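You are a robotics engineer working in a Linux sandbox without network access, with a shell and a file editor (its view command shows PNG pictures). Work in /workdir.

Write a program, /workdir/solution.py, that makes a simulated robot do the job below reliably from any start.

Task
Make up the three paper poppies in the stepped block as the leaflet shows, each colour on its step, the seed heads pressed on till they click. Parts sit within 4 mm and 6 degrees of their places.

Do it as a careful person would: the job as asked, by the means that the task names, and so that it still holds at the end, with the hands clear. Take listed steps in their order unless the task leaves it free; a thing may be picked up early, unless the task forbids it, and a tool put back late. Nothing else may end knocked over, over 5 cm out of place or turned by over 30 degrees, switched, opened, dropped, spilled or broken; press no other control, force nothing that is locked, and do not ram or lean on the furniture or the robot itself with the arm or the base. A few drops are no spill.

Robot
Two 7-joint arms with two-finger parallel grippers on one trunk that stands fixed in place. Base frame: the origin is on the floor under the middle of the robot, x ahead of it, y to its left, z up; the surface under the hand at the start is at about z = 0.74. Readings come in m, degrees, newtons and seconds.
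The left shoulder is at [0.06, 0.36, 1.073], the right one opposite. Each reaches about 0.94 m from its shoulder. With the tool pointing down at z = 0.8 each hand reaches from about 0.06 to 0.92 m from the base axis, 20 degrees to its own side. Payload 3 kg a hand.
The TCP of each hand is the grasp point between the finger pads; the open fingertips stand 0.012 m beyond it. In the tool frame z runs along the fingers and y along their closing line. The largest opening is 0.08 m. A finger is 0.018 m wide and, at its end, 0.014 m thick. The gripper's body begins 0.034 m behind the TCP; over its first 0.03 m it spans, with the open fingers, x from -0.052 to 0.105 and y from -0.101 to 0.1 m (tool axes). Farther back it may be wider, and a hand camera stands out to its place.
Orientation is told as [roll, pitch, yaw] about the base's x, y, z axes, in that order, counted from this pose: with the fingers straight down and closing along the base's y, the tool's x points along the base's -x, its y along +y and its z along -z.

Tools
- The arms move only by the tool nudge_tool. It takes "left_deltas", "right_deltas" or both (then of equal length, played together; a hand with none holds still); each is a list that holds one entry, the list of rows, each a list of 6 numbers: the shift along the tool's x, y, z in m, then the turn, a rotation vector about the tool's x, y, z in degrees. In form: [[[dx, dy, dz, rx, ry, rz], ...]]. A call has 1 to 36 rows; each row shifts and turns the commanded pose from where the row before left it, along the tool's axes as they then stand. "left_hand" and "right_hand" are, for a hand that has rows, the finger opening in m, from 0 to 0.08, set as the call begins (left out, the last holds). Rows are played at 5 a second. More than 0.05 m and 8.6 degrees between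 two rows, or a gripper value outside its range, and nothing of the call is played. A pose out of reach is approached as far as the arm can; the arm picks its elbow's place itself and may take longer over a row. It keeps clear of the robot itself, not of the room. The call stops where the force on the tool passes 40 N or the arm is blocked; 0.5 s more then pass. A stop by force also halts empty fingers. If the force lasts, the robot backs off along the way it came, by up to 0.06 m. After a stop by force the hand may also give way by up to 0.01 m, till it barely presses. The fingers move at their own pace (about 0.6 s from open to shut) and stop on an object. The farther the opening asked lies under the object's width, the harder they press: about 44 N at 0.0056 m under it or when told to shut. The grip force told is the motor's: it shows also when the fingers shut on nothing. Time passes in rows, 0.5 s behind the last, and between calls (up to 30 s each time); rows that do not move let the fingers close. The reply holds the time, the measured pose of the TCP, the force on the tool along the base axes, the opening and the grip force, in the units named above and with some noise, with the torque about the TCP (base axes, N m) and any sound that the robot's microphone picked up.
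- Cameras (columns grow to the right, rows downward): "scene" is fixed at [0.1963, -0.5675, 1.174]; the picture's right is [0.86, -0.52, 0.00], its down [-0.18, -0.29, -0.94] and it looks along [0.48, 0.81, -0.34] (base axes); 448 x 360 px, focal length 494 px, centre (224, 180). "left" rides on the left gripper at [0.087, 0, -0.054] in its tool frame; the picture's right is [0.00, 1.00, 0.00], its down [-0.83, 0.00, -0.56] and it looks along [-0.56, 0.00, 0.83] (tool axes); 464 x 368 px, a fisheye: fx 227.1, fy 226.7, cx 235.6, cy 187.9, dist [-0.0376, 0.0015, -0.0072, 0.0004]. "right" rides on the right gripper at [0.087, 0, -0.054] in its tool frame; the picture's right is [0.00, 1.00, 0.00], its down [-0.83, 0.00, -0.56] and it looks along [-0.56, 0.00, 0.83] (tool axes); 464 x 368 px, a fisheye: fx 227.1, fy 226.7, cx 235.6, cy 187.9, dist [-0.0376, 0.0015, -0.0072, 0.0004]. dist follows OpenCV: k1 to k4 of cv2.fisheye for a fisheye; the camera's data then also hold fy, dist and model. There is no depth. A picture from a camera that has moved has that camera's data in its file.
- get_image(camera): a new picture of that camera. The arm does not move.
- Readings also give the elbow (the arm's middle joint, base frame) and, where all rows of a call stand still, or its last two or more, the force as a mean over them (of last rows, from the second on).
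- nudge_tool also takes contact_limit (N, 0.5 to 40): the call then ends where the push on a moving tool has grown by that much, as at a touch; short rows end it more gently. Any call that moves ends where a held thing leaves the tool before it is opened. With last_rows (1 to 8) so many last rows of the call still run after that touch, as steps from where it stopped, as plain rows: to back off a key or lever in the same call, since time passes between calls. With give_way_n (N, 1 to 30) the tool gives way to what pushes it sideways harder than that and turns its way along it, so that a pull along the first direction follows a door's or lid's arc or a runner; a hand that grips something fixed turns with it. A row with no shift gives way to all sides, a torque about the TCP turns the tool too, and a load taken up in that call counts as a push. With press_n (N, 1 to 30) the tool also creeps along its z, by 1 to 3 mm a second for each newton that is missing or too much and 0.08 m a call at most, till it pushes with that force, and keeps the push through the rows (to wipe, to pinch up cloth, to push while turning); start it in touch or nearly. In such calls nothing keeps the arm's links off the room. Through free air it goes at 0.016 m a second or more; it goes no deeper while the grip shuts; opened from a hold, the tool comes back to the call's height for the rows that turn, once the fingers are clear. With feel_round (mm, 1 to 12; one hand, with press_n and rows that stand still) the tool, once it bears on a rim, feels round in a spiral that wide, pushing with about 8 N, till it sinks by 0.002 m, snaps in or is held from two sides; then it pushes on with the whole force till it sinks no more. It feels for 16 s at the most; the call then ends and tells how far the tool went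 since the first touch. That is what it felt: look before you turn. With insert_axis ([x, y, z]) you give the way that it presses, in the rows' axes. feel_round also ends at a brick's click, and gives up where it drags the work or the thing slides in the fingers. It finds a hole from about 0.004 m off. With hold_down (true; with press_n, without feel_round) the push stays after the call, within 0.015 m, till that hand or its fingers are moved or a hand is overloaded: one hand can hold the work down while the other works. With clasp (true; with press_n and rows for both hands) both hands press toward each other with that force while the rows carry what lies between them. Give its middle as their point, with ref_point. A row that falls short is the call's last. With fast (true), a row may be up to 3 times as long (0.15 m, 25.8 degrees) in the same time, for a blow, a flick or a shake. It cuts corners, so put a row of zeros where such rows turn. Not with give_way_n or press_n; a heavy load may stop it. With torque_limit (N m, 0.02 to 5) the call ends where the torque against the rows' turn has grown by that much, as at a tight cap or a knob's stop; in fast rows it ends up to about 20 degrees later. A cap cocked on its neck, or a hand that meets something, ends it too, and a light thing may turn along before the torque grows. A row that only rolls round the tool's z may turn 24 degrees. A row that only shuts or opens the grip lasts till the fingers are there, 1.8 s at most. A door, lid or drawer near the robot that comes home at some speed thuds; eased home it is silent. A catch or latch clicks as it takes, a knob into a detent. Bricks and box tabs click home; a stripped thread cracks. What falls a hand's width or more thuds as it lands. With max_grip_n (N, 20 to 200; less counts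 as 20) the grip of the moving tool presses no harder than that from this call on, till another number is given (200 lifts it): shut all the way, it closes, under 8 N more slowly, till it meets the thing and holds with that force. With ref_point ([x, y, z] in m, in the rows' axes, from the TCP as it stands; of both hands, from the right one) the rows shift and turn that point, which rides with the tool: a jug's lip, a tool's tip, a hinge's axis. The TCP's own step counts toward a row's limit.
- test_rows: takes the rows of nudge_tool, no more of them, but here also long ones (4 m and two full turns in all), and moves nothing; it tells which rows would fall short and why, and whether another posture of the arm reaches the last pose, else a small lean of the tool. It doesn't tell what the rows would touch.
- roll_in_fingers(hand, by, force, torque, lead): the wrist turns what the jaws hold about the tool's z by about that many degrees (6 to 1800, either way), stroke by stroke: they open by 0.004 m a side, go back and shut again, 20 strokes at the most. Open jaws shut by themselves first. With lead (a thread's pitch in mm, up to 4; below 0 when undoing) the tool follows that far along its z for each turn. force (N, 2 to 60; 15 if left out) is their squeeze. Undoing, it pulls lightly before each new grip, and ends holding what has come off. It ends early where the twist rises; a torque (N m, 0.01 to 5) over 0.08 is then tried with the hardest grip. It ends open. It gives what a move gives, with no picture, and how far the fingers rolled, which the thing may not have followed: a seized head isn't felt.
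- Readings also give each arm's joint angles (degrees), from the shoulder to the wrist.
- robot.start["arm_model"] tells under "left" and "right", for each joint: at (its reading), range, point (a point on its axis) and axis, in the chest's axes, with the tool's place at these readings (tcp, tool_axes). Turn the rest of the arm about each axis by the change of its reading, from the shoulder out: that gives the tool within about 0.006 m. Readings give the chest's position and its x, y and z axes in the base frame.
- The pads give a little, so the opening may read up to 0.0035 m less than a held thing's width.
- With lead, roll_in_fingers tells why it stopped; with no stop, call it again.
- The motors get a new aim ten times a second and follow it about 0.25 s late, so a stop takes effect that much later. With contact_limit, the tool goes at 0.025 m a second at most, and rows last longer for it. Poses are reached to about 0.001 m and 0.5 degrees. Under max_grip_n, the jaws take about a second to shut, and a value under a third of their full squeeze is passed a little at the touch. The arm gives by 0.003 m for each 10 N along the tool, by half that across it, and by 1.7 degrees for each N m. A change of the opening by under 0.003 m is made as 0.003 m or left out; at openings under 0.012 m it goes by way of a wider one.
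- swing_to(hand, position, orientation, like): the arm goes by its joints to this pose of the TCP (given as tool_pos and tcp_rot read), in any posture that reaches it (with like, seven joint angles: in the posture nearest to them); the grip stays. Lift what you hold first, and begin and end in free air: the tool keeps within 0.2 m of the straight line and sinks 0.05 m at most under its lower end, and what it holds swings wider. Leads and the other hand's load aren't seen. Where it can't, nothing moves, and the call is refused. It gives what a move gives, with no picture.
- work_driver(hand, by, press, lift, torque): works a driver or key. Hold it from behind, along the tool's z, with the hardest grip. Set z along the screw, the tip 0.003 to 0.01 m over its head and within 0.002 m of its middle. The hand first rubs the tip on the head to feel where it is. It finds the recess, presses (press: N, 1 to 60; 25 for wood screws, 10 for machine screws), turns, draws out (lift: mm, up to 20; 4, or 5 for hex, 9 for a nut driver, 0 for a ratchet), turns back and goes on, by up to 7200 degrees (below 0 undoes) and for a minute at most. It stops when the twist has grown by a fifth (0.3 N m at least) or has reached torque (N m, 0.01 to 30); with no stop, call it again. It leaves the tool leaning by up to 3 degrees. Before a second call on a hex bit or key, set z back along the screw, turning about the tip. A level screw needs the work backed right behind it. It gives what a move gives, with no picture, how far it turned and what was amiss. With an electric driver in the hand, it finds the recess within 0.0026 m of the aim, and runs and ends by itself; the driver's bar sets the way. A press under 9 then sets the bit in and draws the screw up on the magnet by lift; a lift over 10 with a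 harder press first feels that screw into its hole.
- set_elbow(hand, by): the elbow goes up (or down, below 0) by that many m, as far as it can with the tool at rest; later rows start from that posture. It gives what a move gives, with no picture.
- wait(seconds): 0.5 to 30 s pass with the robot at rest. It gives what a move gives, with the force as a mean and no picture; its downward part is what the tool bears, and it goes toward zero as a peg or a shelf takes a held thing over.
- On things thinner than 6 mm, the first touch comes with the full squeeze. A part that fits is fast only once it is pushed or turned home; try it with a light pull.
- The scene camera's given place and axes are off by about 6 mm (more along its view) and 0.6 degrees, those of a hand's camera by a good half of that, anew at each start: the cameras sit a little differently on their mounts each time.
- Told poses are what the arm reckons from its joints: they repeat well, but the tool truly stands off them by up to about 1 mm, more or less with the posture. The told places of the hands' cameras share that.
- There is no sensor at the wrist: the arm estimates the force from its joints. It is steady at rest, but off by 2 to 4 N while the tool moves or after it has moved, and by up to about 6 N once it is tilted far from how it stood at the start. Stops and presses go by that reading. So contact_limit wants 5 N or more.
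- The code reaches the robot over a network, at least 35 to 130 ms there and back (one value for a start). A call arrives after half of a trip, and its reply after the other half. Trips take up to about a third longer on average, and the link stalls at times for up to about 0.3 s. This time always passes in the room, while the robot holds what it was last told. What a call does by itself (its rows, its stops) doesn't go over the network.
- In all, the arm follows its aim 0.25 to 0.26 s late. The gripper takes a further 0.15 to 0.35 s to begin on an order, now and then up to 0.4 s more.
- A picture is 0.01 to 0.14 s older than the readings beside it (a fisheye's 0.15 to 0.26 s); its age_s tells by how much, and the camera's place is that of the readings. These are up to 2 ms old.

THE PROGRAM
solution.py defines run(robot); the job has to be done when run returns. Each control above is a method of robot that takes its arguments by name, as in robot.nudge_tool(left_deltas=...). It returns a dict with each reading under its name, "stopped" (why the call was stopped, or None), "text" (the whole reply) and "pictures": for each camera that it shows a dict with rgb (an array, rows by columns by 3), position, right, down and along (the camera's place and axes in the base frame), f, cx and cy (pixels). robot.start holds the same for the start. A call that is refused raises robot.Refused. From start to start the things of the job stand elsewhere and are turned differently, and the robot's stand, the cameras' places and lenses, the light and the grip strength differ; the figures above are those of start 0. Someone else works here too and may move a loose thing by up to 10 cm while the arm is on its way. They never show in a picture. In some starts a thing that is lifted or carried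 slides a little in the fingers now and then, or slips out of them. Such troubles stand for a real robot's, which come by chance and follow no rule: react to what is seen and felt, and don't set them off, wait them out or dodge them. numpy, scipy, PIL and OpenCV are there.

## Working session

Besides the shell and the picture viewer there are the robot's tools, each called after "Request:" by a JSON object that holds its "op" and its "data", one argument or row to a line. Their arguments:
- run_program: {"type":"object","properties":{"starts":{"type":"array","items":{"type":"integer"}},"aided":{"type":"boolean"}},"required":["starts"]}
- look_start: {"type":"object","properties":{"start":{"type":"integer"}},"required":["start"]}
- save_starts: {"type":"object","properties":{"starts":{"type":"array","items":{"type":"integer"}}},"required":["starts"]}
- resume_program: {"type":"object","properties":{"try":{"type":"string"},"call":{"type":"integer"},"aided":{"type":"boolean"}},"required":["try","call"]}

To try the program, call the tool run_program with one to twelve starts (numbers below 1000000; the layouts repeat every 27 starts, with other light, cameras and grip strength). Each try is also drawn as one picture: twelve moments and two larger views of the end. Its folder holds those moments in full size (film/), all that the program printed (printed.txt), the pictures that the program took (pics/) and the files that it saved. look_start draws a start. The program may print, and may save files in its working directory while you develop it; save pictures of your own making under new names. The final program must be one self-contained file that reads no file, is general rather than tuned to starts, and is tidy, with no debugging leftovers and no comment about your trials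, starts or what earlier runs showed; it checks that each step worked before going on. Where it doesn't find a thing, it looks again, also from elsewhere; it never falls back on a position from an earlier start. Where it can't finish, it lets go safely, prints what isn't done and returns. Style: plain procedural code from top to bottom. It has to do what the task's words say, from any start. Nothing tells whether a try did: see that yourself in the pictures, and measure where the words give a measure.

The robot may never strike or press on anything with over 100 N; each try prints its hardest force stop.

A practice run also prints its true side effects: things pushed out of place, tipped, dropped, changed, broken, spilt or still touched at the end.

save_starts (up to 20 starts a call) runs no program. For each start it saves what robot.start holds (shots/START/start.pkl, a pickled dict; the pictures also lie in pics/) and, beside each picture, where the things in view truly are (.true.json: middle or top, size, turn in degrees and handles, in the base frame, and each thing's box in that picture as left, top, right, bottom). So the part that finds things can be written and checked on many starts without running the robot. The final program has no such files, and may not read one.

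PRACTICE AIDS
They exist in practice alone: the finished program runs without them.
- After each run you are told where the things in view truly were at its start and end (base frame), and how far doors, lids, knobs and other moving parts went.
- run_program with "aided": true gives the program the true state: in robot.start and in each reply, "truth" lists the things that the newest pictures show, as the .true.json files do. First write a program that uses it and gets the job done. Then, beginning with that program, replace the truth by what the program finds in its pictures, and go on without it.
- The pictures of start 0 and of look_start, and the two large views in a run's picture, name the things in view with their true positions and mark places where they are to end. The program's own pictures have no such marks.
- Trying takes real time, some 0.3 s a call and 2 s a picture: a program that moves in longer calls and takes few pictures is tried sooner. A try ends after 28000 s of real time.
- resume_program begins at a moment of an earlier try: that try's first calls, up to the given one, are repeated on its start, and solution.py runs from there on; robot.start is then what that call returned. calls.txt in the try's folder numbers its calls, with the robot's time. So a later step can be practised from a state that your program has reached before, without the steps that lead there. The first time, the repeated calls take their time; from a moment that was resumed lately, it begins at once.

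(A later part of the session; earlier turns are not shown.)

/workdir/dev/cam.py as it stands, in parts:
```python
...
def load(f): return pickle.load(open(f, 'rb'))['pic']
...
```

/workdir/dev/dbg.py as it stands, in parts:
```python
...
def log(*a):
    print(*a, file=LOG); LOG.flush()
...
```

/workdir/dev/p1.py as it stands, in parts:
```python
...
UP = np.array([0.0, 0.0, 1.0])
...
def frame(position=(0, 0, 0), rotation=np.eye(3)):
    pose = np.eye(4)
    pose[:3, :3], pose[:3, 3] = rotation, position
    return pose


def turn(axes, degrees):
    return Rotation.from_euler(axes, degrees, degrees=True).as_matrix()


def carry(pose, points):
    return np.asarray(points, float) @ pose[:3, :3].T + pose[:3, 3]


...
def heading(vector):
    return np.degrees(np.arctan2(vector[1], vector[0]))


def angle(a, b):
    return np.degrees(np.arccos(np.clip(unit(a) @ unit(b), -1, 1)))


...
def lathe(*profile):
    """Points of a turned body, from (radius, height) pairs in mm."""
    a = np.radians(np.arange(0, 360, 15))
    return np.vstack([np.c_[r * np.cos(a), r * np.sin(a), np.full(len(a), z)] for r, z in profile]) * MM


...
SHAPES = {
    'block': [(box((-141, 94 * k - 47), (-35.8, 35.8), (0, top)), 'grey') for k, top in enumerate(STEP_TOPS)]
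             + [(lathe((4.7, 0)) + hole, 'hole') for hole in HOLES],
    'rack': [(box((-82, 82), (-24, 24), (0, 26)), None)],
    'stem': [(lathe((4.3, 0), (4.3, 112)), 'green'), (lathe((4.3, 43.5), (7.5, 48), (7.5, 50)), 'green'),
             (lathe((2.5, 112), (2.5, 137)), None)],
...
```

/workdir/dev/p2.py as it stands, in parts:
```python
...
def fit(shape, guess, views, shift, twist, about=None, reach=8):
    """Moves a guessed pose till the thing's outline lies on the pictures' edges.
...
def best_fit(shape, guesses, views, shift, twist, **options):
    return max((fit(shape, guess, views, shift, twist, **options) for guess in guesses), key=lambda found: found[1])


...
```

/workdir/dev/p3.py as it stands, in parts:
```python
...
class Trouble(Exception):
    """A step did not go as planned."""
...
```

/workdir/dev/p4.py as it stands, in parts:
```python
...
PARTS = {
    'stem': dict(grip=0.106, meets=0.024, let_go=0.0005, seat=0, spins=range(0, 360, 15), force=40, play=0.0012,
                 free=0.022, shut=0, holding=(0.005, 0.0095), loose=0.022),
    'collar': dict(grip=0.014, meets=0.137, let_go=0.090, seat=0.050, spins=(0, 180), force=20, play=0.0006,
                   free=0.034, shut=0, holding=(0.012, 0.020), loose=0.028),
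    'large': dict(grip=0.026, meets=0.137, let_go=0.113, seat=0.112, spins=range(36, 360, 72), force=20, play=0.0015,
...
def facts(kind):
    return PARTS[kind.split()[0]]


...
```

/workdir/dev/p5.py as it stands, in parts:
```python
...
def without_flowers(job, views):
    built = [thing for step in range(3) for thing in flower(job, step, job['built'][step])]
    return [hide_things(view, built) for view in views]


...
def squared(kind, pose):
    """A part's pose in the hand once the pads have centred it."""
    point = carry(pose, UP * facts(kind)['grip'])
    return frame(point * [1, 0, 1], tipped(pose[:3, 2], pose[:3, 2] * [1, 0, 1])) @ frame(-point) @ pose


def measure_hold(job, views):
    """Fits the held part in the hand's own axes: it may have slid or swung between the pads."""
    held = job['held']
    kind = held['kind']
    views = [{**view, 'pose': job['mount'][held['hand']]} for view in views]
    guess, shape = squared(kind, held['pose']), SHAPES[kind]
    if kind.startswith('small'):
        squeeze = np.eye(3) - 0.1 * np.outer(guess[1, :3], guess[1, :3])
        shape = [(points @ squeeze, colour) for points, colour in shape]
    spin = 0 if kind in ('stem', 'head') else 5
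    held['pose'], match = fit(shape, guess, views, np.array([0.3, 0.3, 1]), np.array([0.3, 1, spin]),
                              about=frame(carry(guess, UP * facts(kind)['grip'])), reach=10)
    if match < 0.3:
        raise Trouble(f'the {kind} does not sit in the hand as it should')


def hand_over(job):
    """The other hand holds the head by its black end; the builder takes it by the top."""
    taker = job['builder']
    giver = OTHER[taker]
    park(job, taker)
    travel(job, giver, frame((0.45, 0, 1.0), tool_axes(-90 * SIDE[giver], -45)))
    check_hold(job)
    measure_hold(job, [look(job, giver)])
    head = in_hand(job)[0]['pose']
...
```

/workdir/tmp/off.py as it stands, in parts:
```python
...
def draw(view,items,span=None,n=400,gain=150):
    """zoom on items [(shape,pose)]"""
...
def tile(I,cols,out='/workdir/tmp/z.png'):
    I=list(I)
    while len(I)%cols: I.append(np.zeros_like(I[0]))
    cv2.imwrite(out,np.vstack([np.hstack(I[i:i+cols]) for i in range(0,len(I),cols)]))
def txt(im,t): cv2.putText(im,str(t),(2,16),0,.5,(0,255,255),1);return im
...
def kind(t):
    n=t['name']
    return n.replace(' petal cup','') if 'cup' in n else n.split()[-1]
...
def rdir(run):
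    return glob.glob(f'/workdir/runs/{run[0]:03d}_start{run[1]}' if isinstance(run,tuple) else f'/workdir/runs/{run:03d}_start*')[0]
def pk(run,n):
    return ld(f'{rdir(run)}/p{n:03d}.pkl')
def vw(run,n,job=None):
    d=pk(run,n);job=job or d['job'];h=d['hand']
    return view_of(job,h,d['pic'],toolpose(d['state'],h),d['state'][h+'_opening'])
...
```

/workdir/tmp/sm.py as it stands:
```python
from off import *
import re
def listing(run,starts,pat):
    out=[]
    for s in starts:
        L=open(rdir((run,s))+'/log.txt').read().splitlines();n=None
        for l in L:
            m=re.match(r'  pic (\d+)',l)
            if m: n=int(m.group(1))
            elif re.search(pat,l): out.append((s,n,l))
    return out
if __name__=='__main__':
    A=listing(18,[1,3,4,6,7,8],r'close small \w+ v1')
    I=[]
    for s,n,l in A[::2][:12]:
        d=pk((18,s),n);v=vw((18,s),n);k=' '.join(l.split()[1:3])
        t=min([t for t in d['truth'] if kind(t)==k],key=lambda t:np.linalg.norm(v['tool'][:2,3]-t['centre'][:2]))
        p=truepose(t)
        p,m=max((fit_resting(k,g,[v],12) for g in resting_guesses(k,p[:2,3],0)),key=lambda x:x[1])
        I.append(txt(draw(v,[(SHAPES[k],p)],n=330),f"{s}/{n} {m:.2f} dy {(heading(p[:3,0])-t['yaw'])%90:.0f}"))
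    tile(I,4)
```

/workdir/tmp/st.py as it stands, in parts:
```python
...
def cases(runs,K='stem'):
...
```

View /workdir/tmp/z.png

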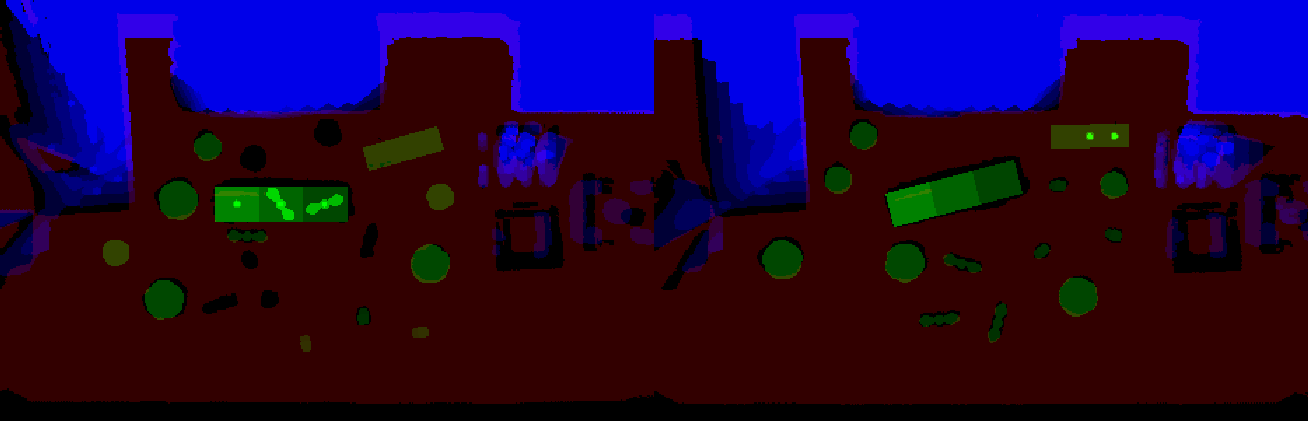

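```bash
cd /workdir; grep -h '^TAKE' runs/0{18,20}_start*/log.txt | sed -E 's/TAKE ([a-z]+).* at \[(.*)\] build=(\w+) \[\(([-0-9.]+), (...), ([-0-9]+), ([0-9]+).*/\4 \1 \3 \5 \6 \7 \2/' | sort -g | head -22; cat > tmp/t1.py <<'EOF'
from jb import *
from sm import listing
print([ (n,l[:30]) for s,n,l in listing(20,[9],'SURVEY|TROUBLE')])
EOF
cd tmp; python3 t1.py; grep -c 'feel short' ../runs/020_start15/log.txt; cd ..; for s in 2 5 9 10 12 13 14 15 16 17 18; do awk '/^PUT/{k=$2; n=0} /^TAKE/{k=""} /feel short/{ if(k!=""){gsub(/[\[\]]/," "); if ($NF>3) printf "%s:%s ", k, $NF}} END{print ""}' runs/020_start$s/log.txt | sed 's/stem:[0-9.]* //g'; done
```

```text
-2.8 small False 'l' 30 0 789.5 370.8 739.7
-2.7 small False 'l' 30 0 789.6 370.7 739.7
-2.6 head False 'l' -209 38 853.2  -2.8 749. 
-1.5 head False 'r' -150 30 862.5 -56.3 749. 
-1.2 collar False 'l' -49 12 772.2 343.7 739.6
-1.2 collar False 'l' -53 12 818.1 183.8 739.7
0.4 head False 'l' -20 12 856.3 107.1 748.9
0.5 head False 'r' -215 45  881.5 -120.8  748.9
0.6 small False 'l' 45 12 834.9 282.2 739.7
1.0 small False 'l' 0 12 814.9 206.5 739.9
1.2 small False 'l' -165 38 819.2 247.9 740. 
1.3 head False 'r' -246 12  796.1 -126.   748.9
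1.4 collar False 'l' -81 22 574.7 375.6 739.9
1.4 stem True 'l' -15 30 809.9  18.4 746. 
1.4 stem True 'l' -30 22 807.9  20.1 745.8
1.4 stem True 'l' -45 30 810.8 -98.6 745.9
1.5 stem True 'l' -135 38 813.1  11.9 745.9
1.6 head False 'l' -57 12 752.4 -91.4 748.9
1.6 stem True 'l' -15 22 804.1 -46.6 745.9
1.6 stem True 'l' -15 22 834.7  57.7 746. 
1.6 stem True 'l' -30 22 815.5  44.  746.1
1.6 stem True 'l' 30 22 810.8  63.9 746. 
[(None, 'SURVEY'), (11, 'SURVEYED 15 of 15 [array([ 4.1'), (57, 'TROUBLE the collar is not wher'), (57, 'SURVEY'), (79, 'SURVEYED 10 of 10 [array([ 4.1'), (79, 'TROUBLE no hand can get at the'), (79, 'SURVEY'), (112, 'SURVEYED 9 of 10 [array([ 4.1,'), (112, 'TROUBLE no hand can get at the'), (112, 'SURVEY'), (145, 'SURVEYED 9 of 10 [array([ 4.1,'), (145, 'TROUBLE no hand can get at the')]
44





collar:22.7 collar:22.7 collar:23. collar:22.9 collar:22.8 collar:22.6 

collar:21.9 collar:22.4 collar:22.6 

collar:23.9 
collar:24. collar:24. collar:23.8 head:6.6 head:6.8 
```

```bash
cd /workdir/tmp && cat > moved.py <<'EOF'
"""what 'someone' moved: python3 moved.py RUN..."""
import sys,glob,pickle,numpy as np
for run in sys.argv[1:]:
  for d in sorted(glob.glob(f'/workdir/runs/{int(run):03d}_start*'),key=lambda d:int(d.split('start')[1])):
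    L=open(d+'/log.txt').read().splitlines();out=[];n=0;last=''
    for l in L:
        if l.startswith('  pic'): n=int(l.split()[1])
        if l.startswith(('TAKE','PUT')): last=l[:45]
        if l.startswith('TROUBLE') and 'where it was' in l: out.append(f'p{n} {last}')
    B=[t for f in sorted(glob.glob(d+'/p[0-9]*.pkl')) for t in (pickle.load(open(f,'rb'))['truth'] or []) if 'block' in t['name']]
    mv=np.ptp([t['centre'] for t in B],axis=0).max() if B else -1
    print(d.split('/')[-1],'block moved %.3f'%mv,out[:3])
EOF
python3 moved.py 16 18 20; grep -h pressed ../runs/020*/log.txt | sort | uniq -c
```

```text
016_start0 block moved 0.000 []
018_start1 block moved 0.000 []
018_start3 block moved 0.000 ['p45 TAKE collar at [355.  186.8 739.8] build=True']
018_start4 block moved 0.000 ['p13 TAKE small orange at [834.6 439.4 739.9] buil']
018_start6 block moved 0.000 ['p42 TAKE head at [862.5 -56.3 749. ] build=False ']
018_start7 block moved 0.000 []
018_start8 block moved 0.000 ['p145 PUT head 1 call 405', 'p180 PUT head 1 call 448', 'p215 PUT head 1 call 492']
020_start2 block moved 0.000 ['p73 TAKE large yellow at [568.1 502.5 739.7] buil', 'p88 PUT large yellow 1 call 209', 'p101 PUT large yellow 1 call 226']
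020_start5 block moved 0.000 []
020_start9 block moved 0.000 ['p57 TAKE collar at [453.8 -98.6 739.6] build=True']
020_start10 block moved 0.000 []
020_start11 block moved 0.000 []
020_start12 block moved 0.000 []
020_start13 block moved 0.000 []
020_start14 block moved 0.000 ['p33 TAKE collar at [480.5 358.1 739.8] build=True', 'p94 PUT small pink 2 call 226', 'p107 PUT small pink 2 call 243']
020_start15 block moved 0.000 []
020_start16 block moved 0.000 []
020_start17 block moved 0.000 []
020_start18 block moved 0.000 []
     12   pressed True ['heard: snap']
```

```bash
cd /workdir/tmp && cat > t1.py <<'EOF'
from sm import *
import collections
A=listing(20,[2,5,9,10,12,13,14,15,16,17,18],'^  hold')+listing(18,[1,3,4,6,7,8],'^  hold')
M=collections.defaultdict(list)
for s,n,l in A: M[l.split()[1]].append(float(re.search(r' m([\d.]+)',l).group(1)))
for k,v in M.items(): print(k,len(v),np.percentile(v,[0,10,50,90]))
print([(n,l[:60]) for s,n,l in listing(20,[13],'TROUBLE')][:3])
n=[n for s,n,l in listing(20,[13],'TROUBLE')][0]
I=[]
for m in (n-3,n-2,n-1,n):
    d=pk((20,13),m);v=vw((20,13),m);h=pk((20,13),n)['job']['held']
    P=v['tool']@h['pose'] if m>=n-1 else h['rested']
    I.append(txt(draw(v,[(SHAPES['collar'],P)],n=330,span=260),f"{m} op {d['state']['left_opening']}"))
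    t=min([t for t in d['truth'] if kind(t)=='collar'],key=lambda t:np.linalg.norm(P[:3,3]-t['centre']));print(m,t,heading(P[:3,0]),P[:3,3],heading(v['tool'][:3,1])-90)
tile(I,4)
EOF
python3 t1.py
```

```text
stem 56 [0.37 0.94 0.99 1.  ]
collar 60 [0.52 0.61 0.74 0.88]
large 35 [0.67 0.73 0.82 0.9 ]
small 33 [0.38 0.42 0.59 0.88]
head 58 [0.44 0.56 0.81 1.  ]
[(76, 'TROUBLE the collar does not sit in the hand as it should mat'), (89, 'TROUBLE the collar does not sit in the hand as it should mat'), (102, 'TROUBLE the collar does not sit in the hand as it should mat')]
73 {'name': 'leaf collar', 'centre': [0.534, 0.163, 0.751], 'size': [0.088, 0.024, 0.021], 'yaw': 167.0, 'tilt': 0, 'foot_top_z': [0.74, 0.761]} -13.058609414318084 [0.53 0.16 0.74] -28.299999999999997
74 {'name': 'leaf collar', 'centre': [0.534, 0.163, 0.751], 'size': [0.088, 0.024, 0.021], 'yaw': 167.0, 'tilt': 0, 'foot_top_z': [0.74, 0.761]} -13.058609414318084 [0.53 0.16 0.74] -28.299999999999997
75 {'name': 'leaf collar', 'centre': [0.634, 0.373, 0.934], 'size': [0.088, 0.024, 0.021], 'yaw': 134.0, 'tilt': 1, 'foot_top_z': [0.923, 0.946]} -53.95856759168906 [0.63 0.37 0.93] -68.7
76 {'name': 'leaf collar', 'centre': [0.681, 0.391, 0.935], 'size': [0.088, 0.024, 0.021], 'yaw': 134.0, 'tilt': 1, 'foot_top_z': [0.923, 0.946]} -53.95852351544685 [0.68 0.39 0.93] -68.69965093450405
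```

View /workdir/tmp/z.png

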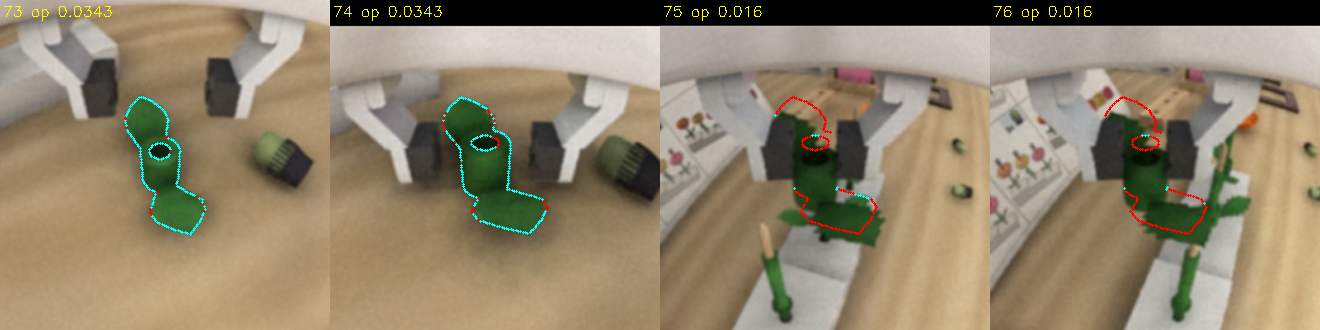

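```bash
cd /workdir && python3 - <<'EOF'
import re
p=open('dev/p1.py').read()
p=p.replace("'stem': [(lathe((4.3, 0), (4.3, 112)), 'green')","'stem': [(lathe((3.3, 0), (4.3, 1), (4.3, 112)), 'green')")
open('dev/p1.py','w').write(p)
p=open('dev/p5.py').read()
a=p.index('def measure_hold'); b=p.index('def hand_over')
p=p[:a]+'''def measure_hold(job, views, slide=1):
    """Fits the held part in the hand's own axes: it may have slid, swung or spun between the pads."""
    held = job['held']
    kind = held['kind']
    views = [{**view, 'pose': job['mount'][held['hand']]} for view in without_flowers(job, views)]
    last, shape = squared(kind, held['pose']), SHAPES[kind]
    if kind.startswith('small'):
        squeeze = np.eye(3) - 0.1 * np.outer(last[1, :3], last[1, :3])
        shape = [(points @ squeeze, colour) for points, colour in shape]
    grip = frame(carry(last, UP * facts(kind)['grip']))
    spins = (0,) if kind in ('stem', 'head') else (-10, 0, 10)
    twist = np.array([0.3, 1.5, max(spins) / 2])
    pose, match = fit(shape, last, views, np.array([0.3, 0.3, slide]), twist, about=grip, reach=10)
    if match < 0.8:
        guesses = [grip @ frame([0, 0, drop], turn('zy', [spin, swing])) @ np.linalg.inv(grip) @ last
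                   for drop in (0, 0.004, 0.008) for swing in (-8, 0, 8) for spin in spins]
        other, better = best_fit(shape, guesses, views, np.array([1, 0.3, 2]), 2 * twist, about=grip)
        if better > match + 0.15:
            pose, match = other, better
    if match < 0.3:
        raise Trouble(f'the {kind} does not sit in the hand as it should')
    held['pose'] = pose


'''+p[b:]
open('dev/p5.py','w').write(p)
EOF
cd tmp && cat > hold.py <<'EOF'
from sm import *
import time,sys
from multiprocessing import Pool
def centre(k,pose): return carry(pose, UP * {'stem': .0685, 'collar': .011, 'head': .0155, 'large': .0145, 'small': .0135}[k.split()[0]])
_f=fit;_b=best_fit;MS=[]
def one(a):
    r,n,l=a;d=pk(r,n);job=d['job'];h=job['held'];why=d['why'][-3]
    if why=='put_on' and pk(r,n-1)['why'][-3]=='put_on': V=[vw(r,n-1),vw(r,n)]
    else: V=[vw(r,n)]
    import off
    ms=[]
    def f(*a,**k):
        x=_f(*a,**k);ms.append(x[1]);return x
    off.fit=f
    t0=time.time();old=h['pose']
    try: measure_hold(job,V)
    except Trouble: pass
    P=V[-1]['tool']@h['pose'];c=centre(h['kind'],P)
    ts=[t for t in d['truth'] if kind(t)==h['kind']]
    if not ts: return None
    t=min(ts,key=lambda t:np.linalg.norm(c-t['centre']))
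    e=(c-t['centre'])*1000
    ye=(heading(P[:3,0])-t['yaw']+90)%180-90 if h['kind']=='collar' else 0
    return h['kind'].split()[0],r,n,why,ms[0],max(ms),e,angle(P[:3,2],UP),t['tilt'],ye,time.time()-t0
if __name__=='__main__':
    A=[]
    for run in map(int,sys.argv[1:]):
        S=[int(d.split('start')[1]) for d in glob.glob(f'/workdir/runs/{run:03d}_start*')]
        A+=[((run,s),n,l) for s,n,l in listing(run,S,'^  hold|does not sit in the hand')]
    R=[x for x in Pool(4).map(one,A) if x]
    for k in PARTS:
        X=[x for x in R if x[0]==k];E=np.array([x[6] for x in X])
        print(k,len(X),'median abs',np.median(abs(E),0),'mean',E.mean(0),'match',np.percentile([x[5] for x in X],[0,10,50]),'time %.2f'%np.mean([x[-1] for x in X]))
        for x in X:
            if np.linalg.norm(x[6])>3 or x[5]>x[4]+.15 or abs(x[7]-x[8])>3.5 or abs(x[9])>4: print('   ',x[1],x[2],x[3],'m %.2f %.2f'%x[4:6],x[6],'tilt %.1f/%d yawerr %.0f'%x[7:10])
EOF
nproc; python3 hold.py 18 20
```

```text
2
stem 59 median abs [1.27 1.09 0.84] mean [-1.17  1.    0.73] match [0.84 0.95 0.99] time 0.07
    (18, 8) 30 put_on m 1.00 1.00 [-2.24  2.03  1.24] tilt 0.1/1 yawerr 0
    (18, 8) 35 put_on m 1.00 1.00 [-2.79  1.67  0.61] tilt 0.1/1 yawerr 0
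    (20, 11) 55 put_on m 0.42 0.98 [-2.12  2.11  1.48] tilt 26.5/29 yawerr 0
    (20, 15) 59 put_on m 0.98 0.98 [-2.85  0.88  1.58] tilt 0.5/1 yawerr 0
    (20, 5) 61 put_on m 0.96 0.96 [-0.2   1.81  0.45] tilt 16.2/20 yawerr 0
    (20, 10) 61 put_on m 0.94 0.94 [ 1.05 -1.55 -3.96] tilt 14.3/20 yawerr 0
    (20, 2) 40 put_on m 1.00 1.00 [-1.83  2.11  1.53] tilt 0.3/1 yawerr 0
    (20, 16) 65 put_on m 0.40 0.95 [-2.48  2.15  0.91] tilt 21.8/24 yawerr 0
    (20, 13) 54 put_on m 1.00 1.00 [-2.23  1.39  1.48] tilt 0.7/1 yawerr 0
collar 63 median abs [0.38 0.48 0.46] mean [-0.14  0.1   0.47] match [0.64 0.68 0.76] time 0.96
    (20, 13) 76 put_on m 0.16 0.75 [-0.5   0.29 -0.52] tilt 0.7/1 yawerr -0
    (20, 13) 89 put_on m 0.15 0.69 [ 0.12 -0.07  0.23] tilt 1.3/1 yawerr -0
    (20, 13) 102 put_on m 0.18 0.65 [0.17 0.49 0.14] tilt 1.8/2 yawerr 1
large 35 median abs [0.41 0.7  0.31] mean [-0.4   0.32  0.08] match [0.73 0.76 0.84] time 0.89
small 33 median abs [0.49 0.78 0.52] mean [-0.04 -0.15 -0.13] match [0.73 0.81 0.87] time 0.74
    (18, 4) 93 put_on m 0.69 0.94 [ 0.15 -2.65 -2.35] tilt 2.8/0 yawerr 0
    (18, 4) 98 put_on m 0.71 0.89 [ 1.22 -2.71 -2.54] tilt 3.7/0 yawerr 0
    (18, 8) 78 put_on m 0.58 0.87 [ 1.86 -2.77 -3.52] tilt 3.8/0 yawerr 0
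    (18, 8) 83 put_on m 0.67 0.88 [ 1.65 -2.3  -3.23] tilt 5.2/0 yawerr 0
    (20, 17) 80 put_on m 0.72 0.75 [-0.49  0.78 -0.05] tilt 0.5/5 yawerr 0
    (20, 18) 83 put_on m 0.71 0.86 [ 1.02 -3.76 -1.56] tilt 4.7/0 yawerr 0
head 59 median abs [0.67 1.15 0.86] mean [-0.55  0.22 -0.64] match [0.34 0.73 0.89] time 0.11
    (18, 7) 105 hand_over m 0.60 0.84 [-0.59 -0.32 -1.78] tilt 51.8/45 yawerr 0
    (18, 7) 113 hand_over m 0.65 0.86 [-1.38  1.05 -1.68] tilt 48.2/45 yawerr 0
    (18, 3) 101 hand_over m 0.69 0.88 [ 0.24 -0.88 -1.  ] tilt 48.8/45 yawerr 0
    (18, 3) 117 hand_over m 0.65 0.94 [ 1.07 -2.83 -1.66] tilt 51.2/45 yawerr 0
    (18, 4) 122 put_on m 0.91 0.91 [-2.06  2.2   0.17] tilt 0.3/1 yawerr 0
    (18, 6) 120 hand_over m 0.61 0.79 [-0.14 -1.92 -1.55] tilt 51.9/45 yawerr 0
    (18, 6) 128 hand_over m 0.56 0.71 [-0.53 -1.38 -2.37] tilt 51.3/45 yawerr 0
    (18, 1) 83 hand_over m 0.72 0.79 [-0.21 -2.77 -2.09] tilt 45.8/45 yawerr 0
    (18, 1) 124 hand_over m 0.71 0.76 [ 0.65 -3.03 -1.28] tilt 45.7/45 yawerr 0
    (18, 1) 160 hand_over m 0.44 1.00 [ 0.8  -1.82 -1.96] tilt 35.5/33 yawerr 0
    (18, 1) 196 hand_over m 0.00 0.34 [-0.34 15.93 10.18] tilt 55.1/12 yawerr 0
    (18, 8) 92 hand_over m 0.56 0.81 [ 0.22 -0.44 -1.19] tilt 48.5/45 yawerr 0
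    (18, 8) 100 hand_over m 0.62 0.83 [-0.53 -0.86 -1.51] tilt 50.8/45 yawerr 0
    (18, 8) 141 hand_over m 0.68 0.91 [ 0.37 -0.65 -2.06] tilt 49.0/45 yawerr 0
    (20, 15) 111 hand_over m 0.58 0.74 [ 1.01 -1.78 -1.37] tilt 47.1/45 yawerr 0
    (20, 15) 127 hand_over m 0.56 0.75 [ 0.32 -0.84 -1.48] tilt 52.1/45 yawerr 0
    (20, 17) 116 hand_over m 0.61 0.87 [-0.4  -0.07 -2.41] tilt 49.7/46 yawerr 0
    (20, 18) 92 hand_over m 0.54 0.82 [-0.93 -1.15 -2.28] tilt 52.0/45 yawerr 0
    (20, 2) 157 hand_over m 0.59 0.77 [ 0.22  0.27 -1.25] tilt 51.1/45 yawerr 0
    (20, 2) 165 hand_over m 0.55 0.84 [-0.45  0.39 -1.08] tilt 49.0/45 yawerr 0
```

```bash
cd /workdir && sed -i 's/    if match < 0.8:/    if match < 0.5:/; s/if better > match + 0.15:/if better > match + 0.25:/' dev/p5.py && cd tmp && sed -i "s/e=(c-t\['centre'\])\*1000/e=(c-t['centre'])*1000;ey=V[-1]['tool'][:3,1];e=np.array([np.cross(ey,-UP),ey,UP])@e/; s/Pool(4)/Pool(2)/" hold.py && python3 hold.py 18 20 | grep -v '^    ' ; cat > t1.py <<'EOF'
from st import *
E=[]
for r,n,mouth,T,l in cases([18,20]):
    d=pk(r,n);job=d['job'];ey=T[0][0][:3,1];B=np.array([np.cross(ey,-UP),ey,UP])
    S=[t for m in range(n+1,n+12) if os.path.exists(f'{rdir(r)}/p{m:03d}.pkl') for t in pk(r,m)['truth'] if kind(t)=='stem' and t['tilt']==0 and np.linalg.norm(mouth[:2]-t['centre'][:2])<.004 and t['foot_top_z'][0]<mouth[2]-.02]
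    V=[vw(r,m) for m in (n-1,n)];measure_hold(job,V);H=job['held']['pose']
    P=T[0][2]@H
    if S: E.append(B@(mouth-[*S[-1]['centre'][:2],mouth[2]])*1000)
    print(r,'pitch %3.0f'%np.degrees(np.arcsin(T[0][0][2,0])),'ok ' if T[0][1]<8 else 'MISS',(B@(P[:3,3]-mouth)*1000)[:2].round(1),end=' | ')
print();print(np.mean(E,0),np.std(E,0))
EOF
python3 t1.py
```

```text
stem 59 median abs [1.69 0.36 0.84] mean [ 1.6  -0.    0.73] match [0.84 0.95 0.99] time 0.03
collar 63 median abs [0.52 0.25 0.46] mean [ 0.33 -0.04  0.47] match [0.51 0.66 0.74] time 0.05
large 35 median abs [0.73 0.35 0.31] mean [ 0.53 -0.05  0.08] match [0.67 0.75 0.84] time 0.05
small 33 median abs [0.59 0.44 0.41] mean [ 0.51 -0.11  0.31] match [0.58 0.69 0.82] time 0.03
head 59 median abs [1.6  0.48 0.75] mean [ 1.33 -0.02 -0.49] match [0.34 0.58 0.82] time 0.02
(18, 1) pitch -20 ok  [ 1.2 -0.4] | (18, 1) pitch -20 ok  [ 0.8 -0.3] | (18, 1) pitch -28 ok  [0.9 0.3] | (18, 3) pitch -20 ok  [0.4 0.6] | (18, 3) pitch -21 ok  [0.6 0.2] | (18, 3) pitch -28 ok  [ 1.4 -0.3] | (18, 4) pitch  23 ok  [0.1 0. ] | (18, 4) pitch -11 ok  [1.5 0.1] | (18, 4) pitch   2 ok  [1.3 0.6] | (18, 6) pitch  22 ok  [0.4 0. ] | (18, 6) pitch  22 MISS [ 0.8 -0. ] | (18, 6) pitch -11 ok  [0.6 0.8] | (18, 7) pitch  39 ok  [ 0.  -0.2] | (18, 7) pitch -21 MISS [ 1.4 -0.1] | (18, 7) pitch -11 ok  [0.7 0.1] | (18, 8) pitch -11 ok  [1.2 0.6] | (18, 8) pitch -20 ok  [ 0.9 -0.4] | (18, 8) pitch -29 ok  [ 0.1 -0.4] | (20, 10) pitch   1 ok  [0.2 0.2] | (20, 10) pitch   1 MISS [1.  0.7] | (20, 11) pitch -29 ok  [0.8 0.4] | (20, 11) pitch -21 MISS [0.9 1. ] | (20, 12) pitch   1 ok  [1.  0.5] | (20, 12) pitch -11 ok  [0.6 0.2] | (20, 12) pitch -11 ok  [ 0.7 -0.1] | (20, 13) pitch -20 ok  [ 0.4 -0.2] | (20, 13) pitch -20 ok  [ 1.1 -0.1] | (20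, 13) pitch -21 ok  [ 0.8 -0.1] | (20, 14) pitch   1 ok  [ 1.  -0.3] | (20, 14) pitch -10 ok  [ 0.7 -0.2] | (20, 14) pitch -11 ok  [ 0.4 -0.1] | (20, 15) pitch  12 ok  [-0.4 -0. ] | (20, 15) pitch -11 ok  [ 0.7 -0.3] | (20, 15) pitch -11 ok  [0.8 0.1] | (20, 16) pitch -20 MISS [1.4 0.4] | (20, 17) pitch   0 ok  [0.5 0.2] | (20, 17) pitch -20 ok  [0.4 0.3] | (20, 17) pitch -11 ok  [1.3 0.2] | (20, 18) pitch   1 ok  [ 0.6 -0.3] | (20, 18) pitch   0 ok  [ 0.7 -0.2] | (20, 18) pitch   1 ok  [0.5 0.2] | (20, 2) pitch   1 ok  [0.3 0.1] | (20, 2) pitch -10 ok  [1.1 0. ] | (20, 2) pitch -11 ok  [1.1 0.5] | (20, 5) pitch  22 MISS [-0. -1.] | (20, 5) pitch -11 MISS [ 0.7 -0.3] | (20, 9) pitch   1 ok  [ 0.2 -0.1] | (20, 9) pitch -11 ok  [0.2 0.8] | (20, 9) pitch -21 ok  [0.6 0.1] | 
[ 0.67 -0.32  0.  ] [0.73 0.57 0.  ]
```

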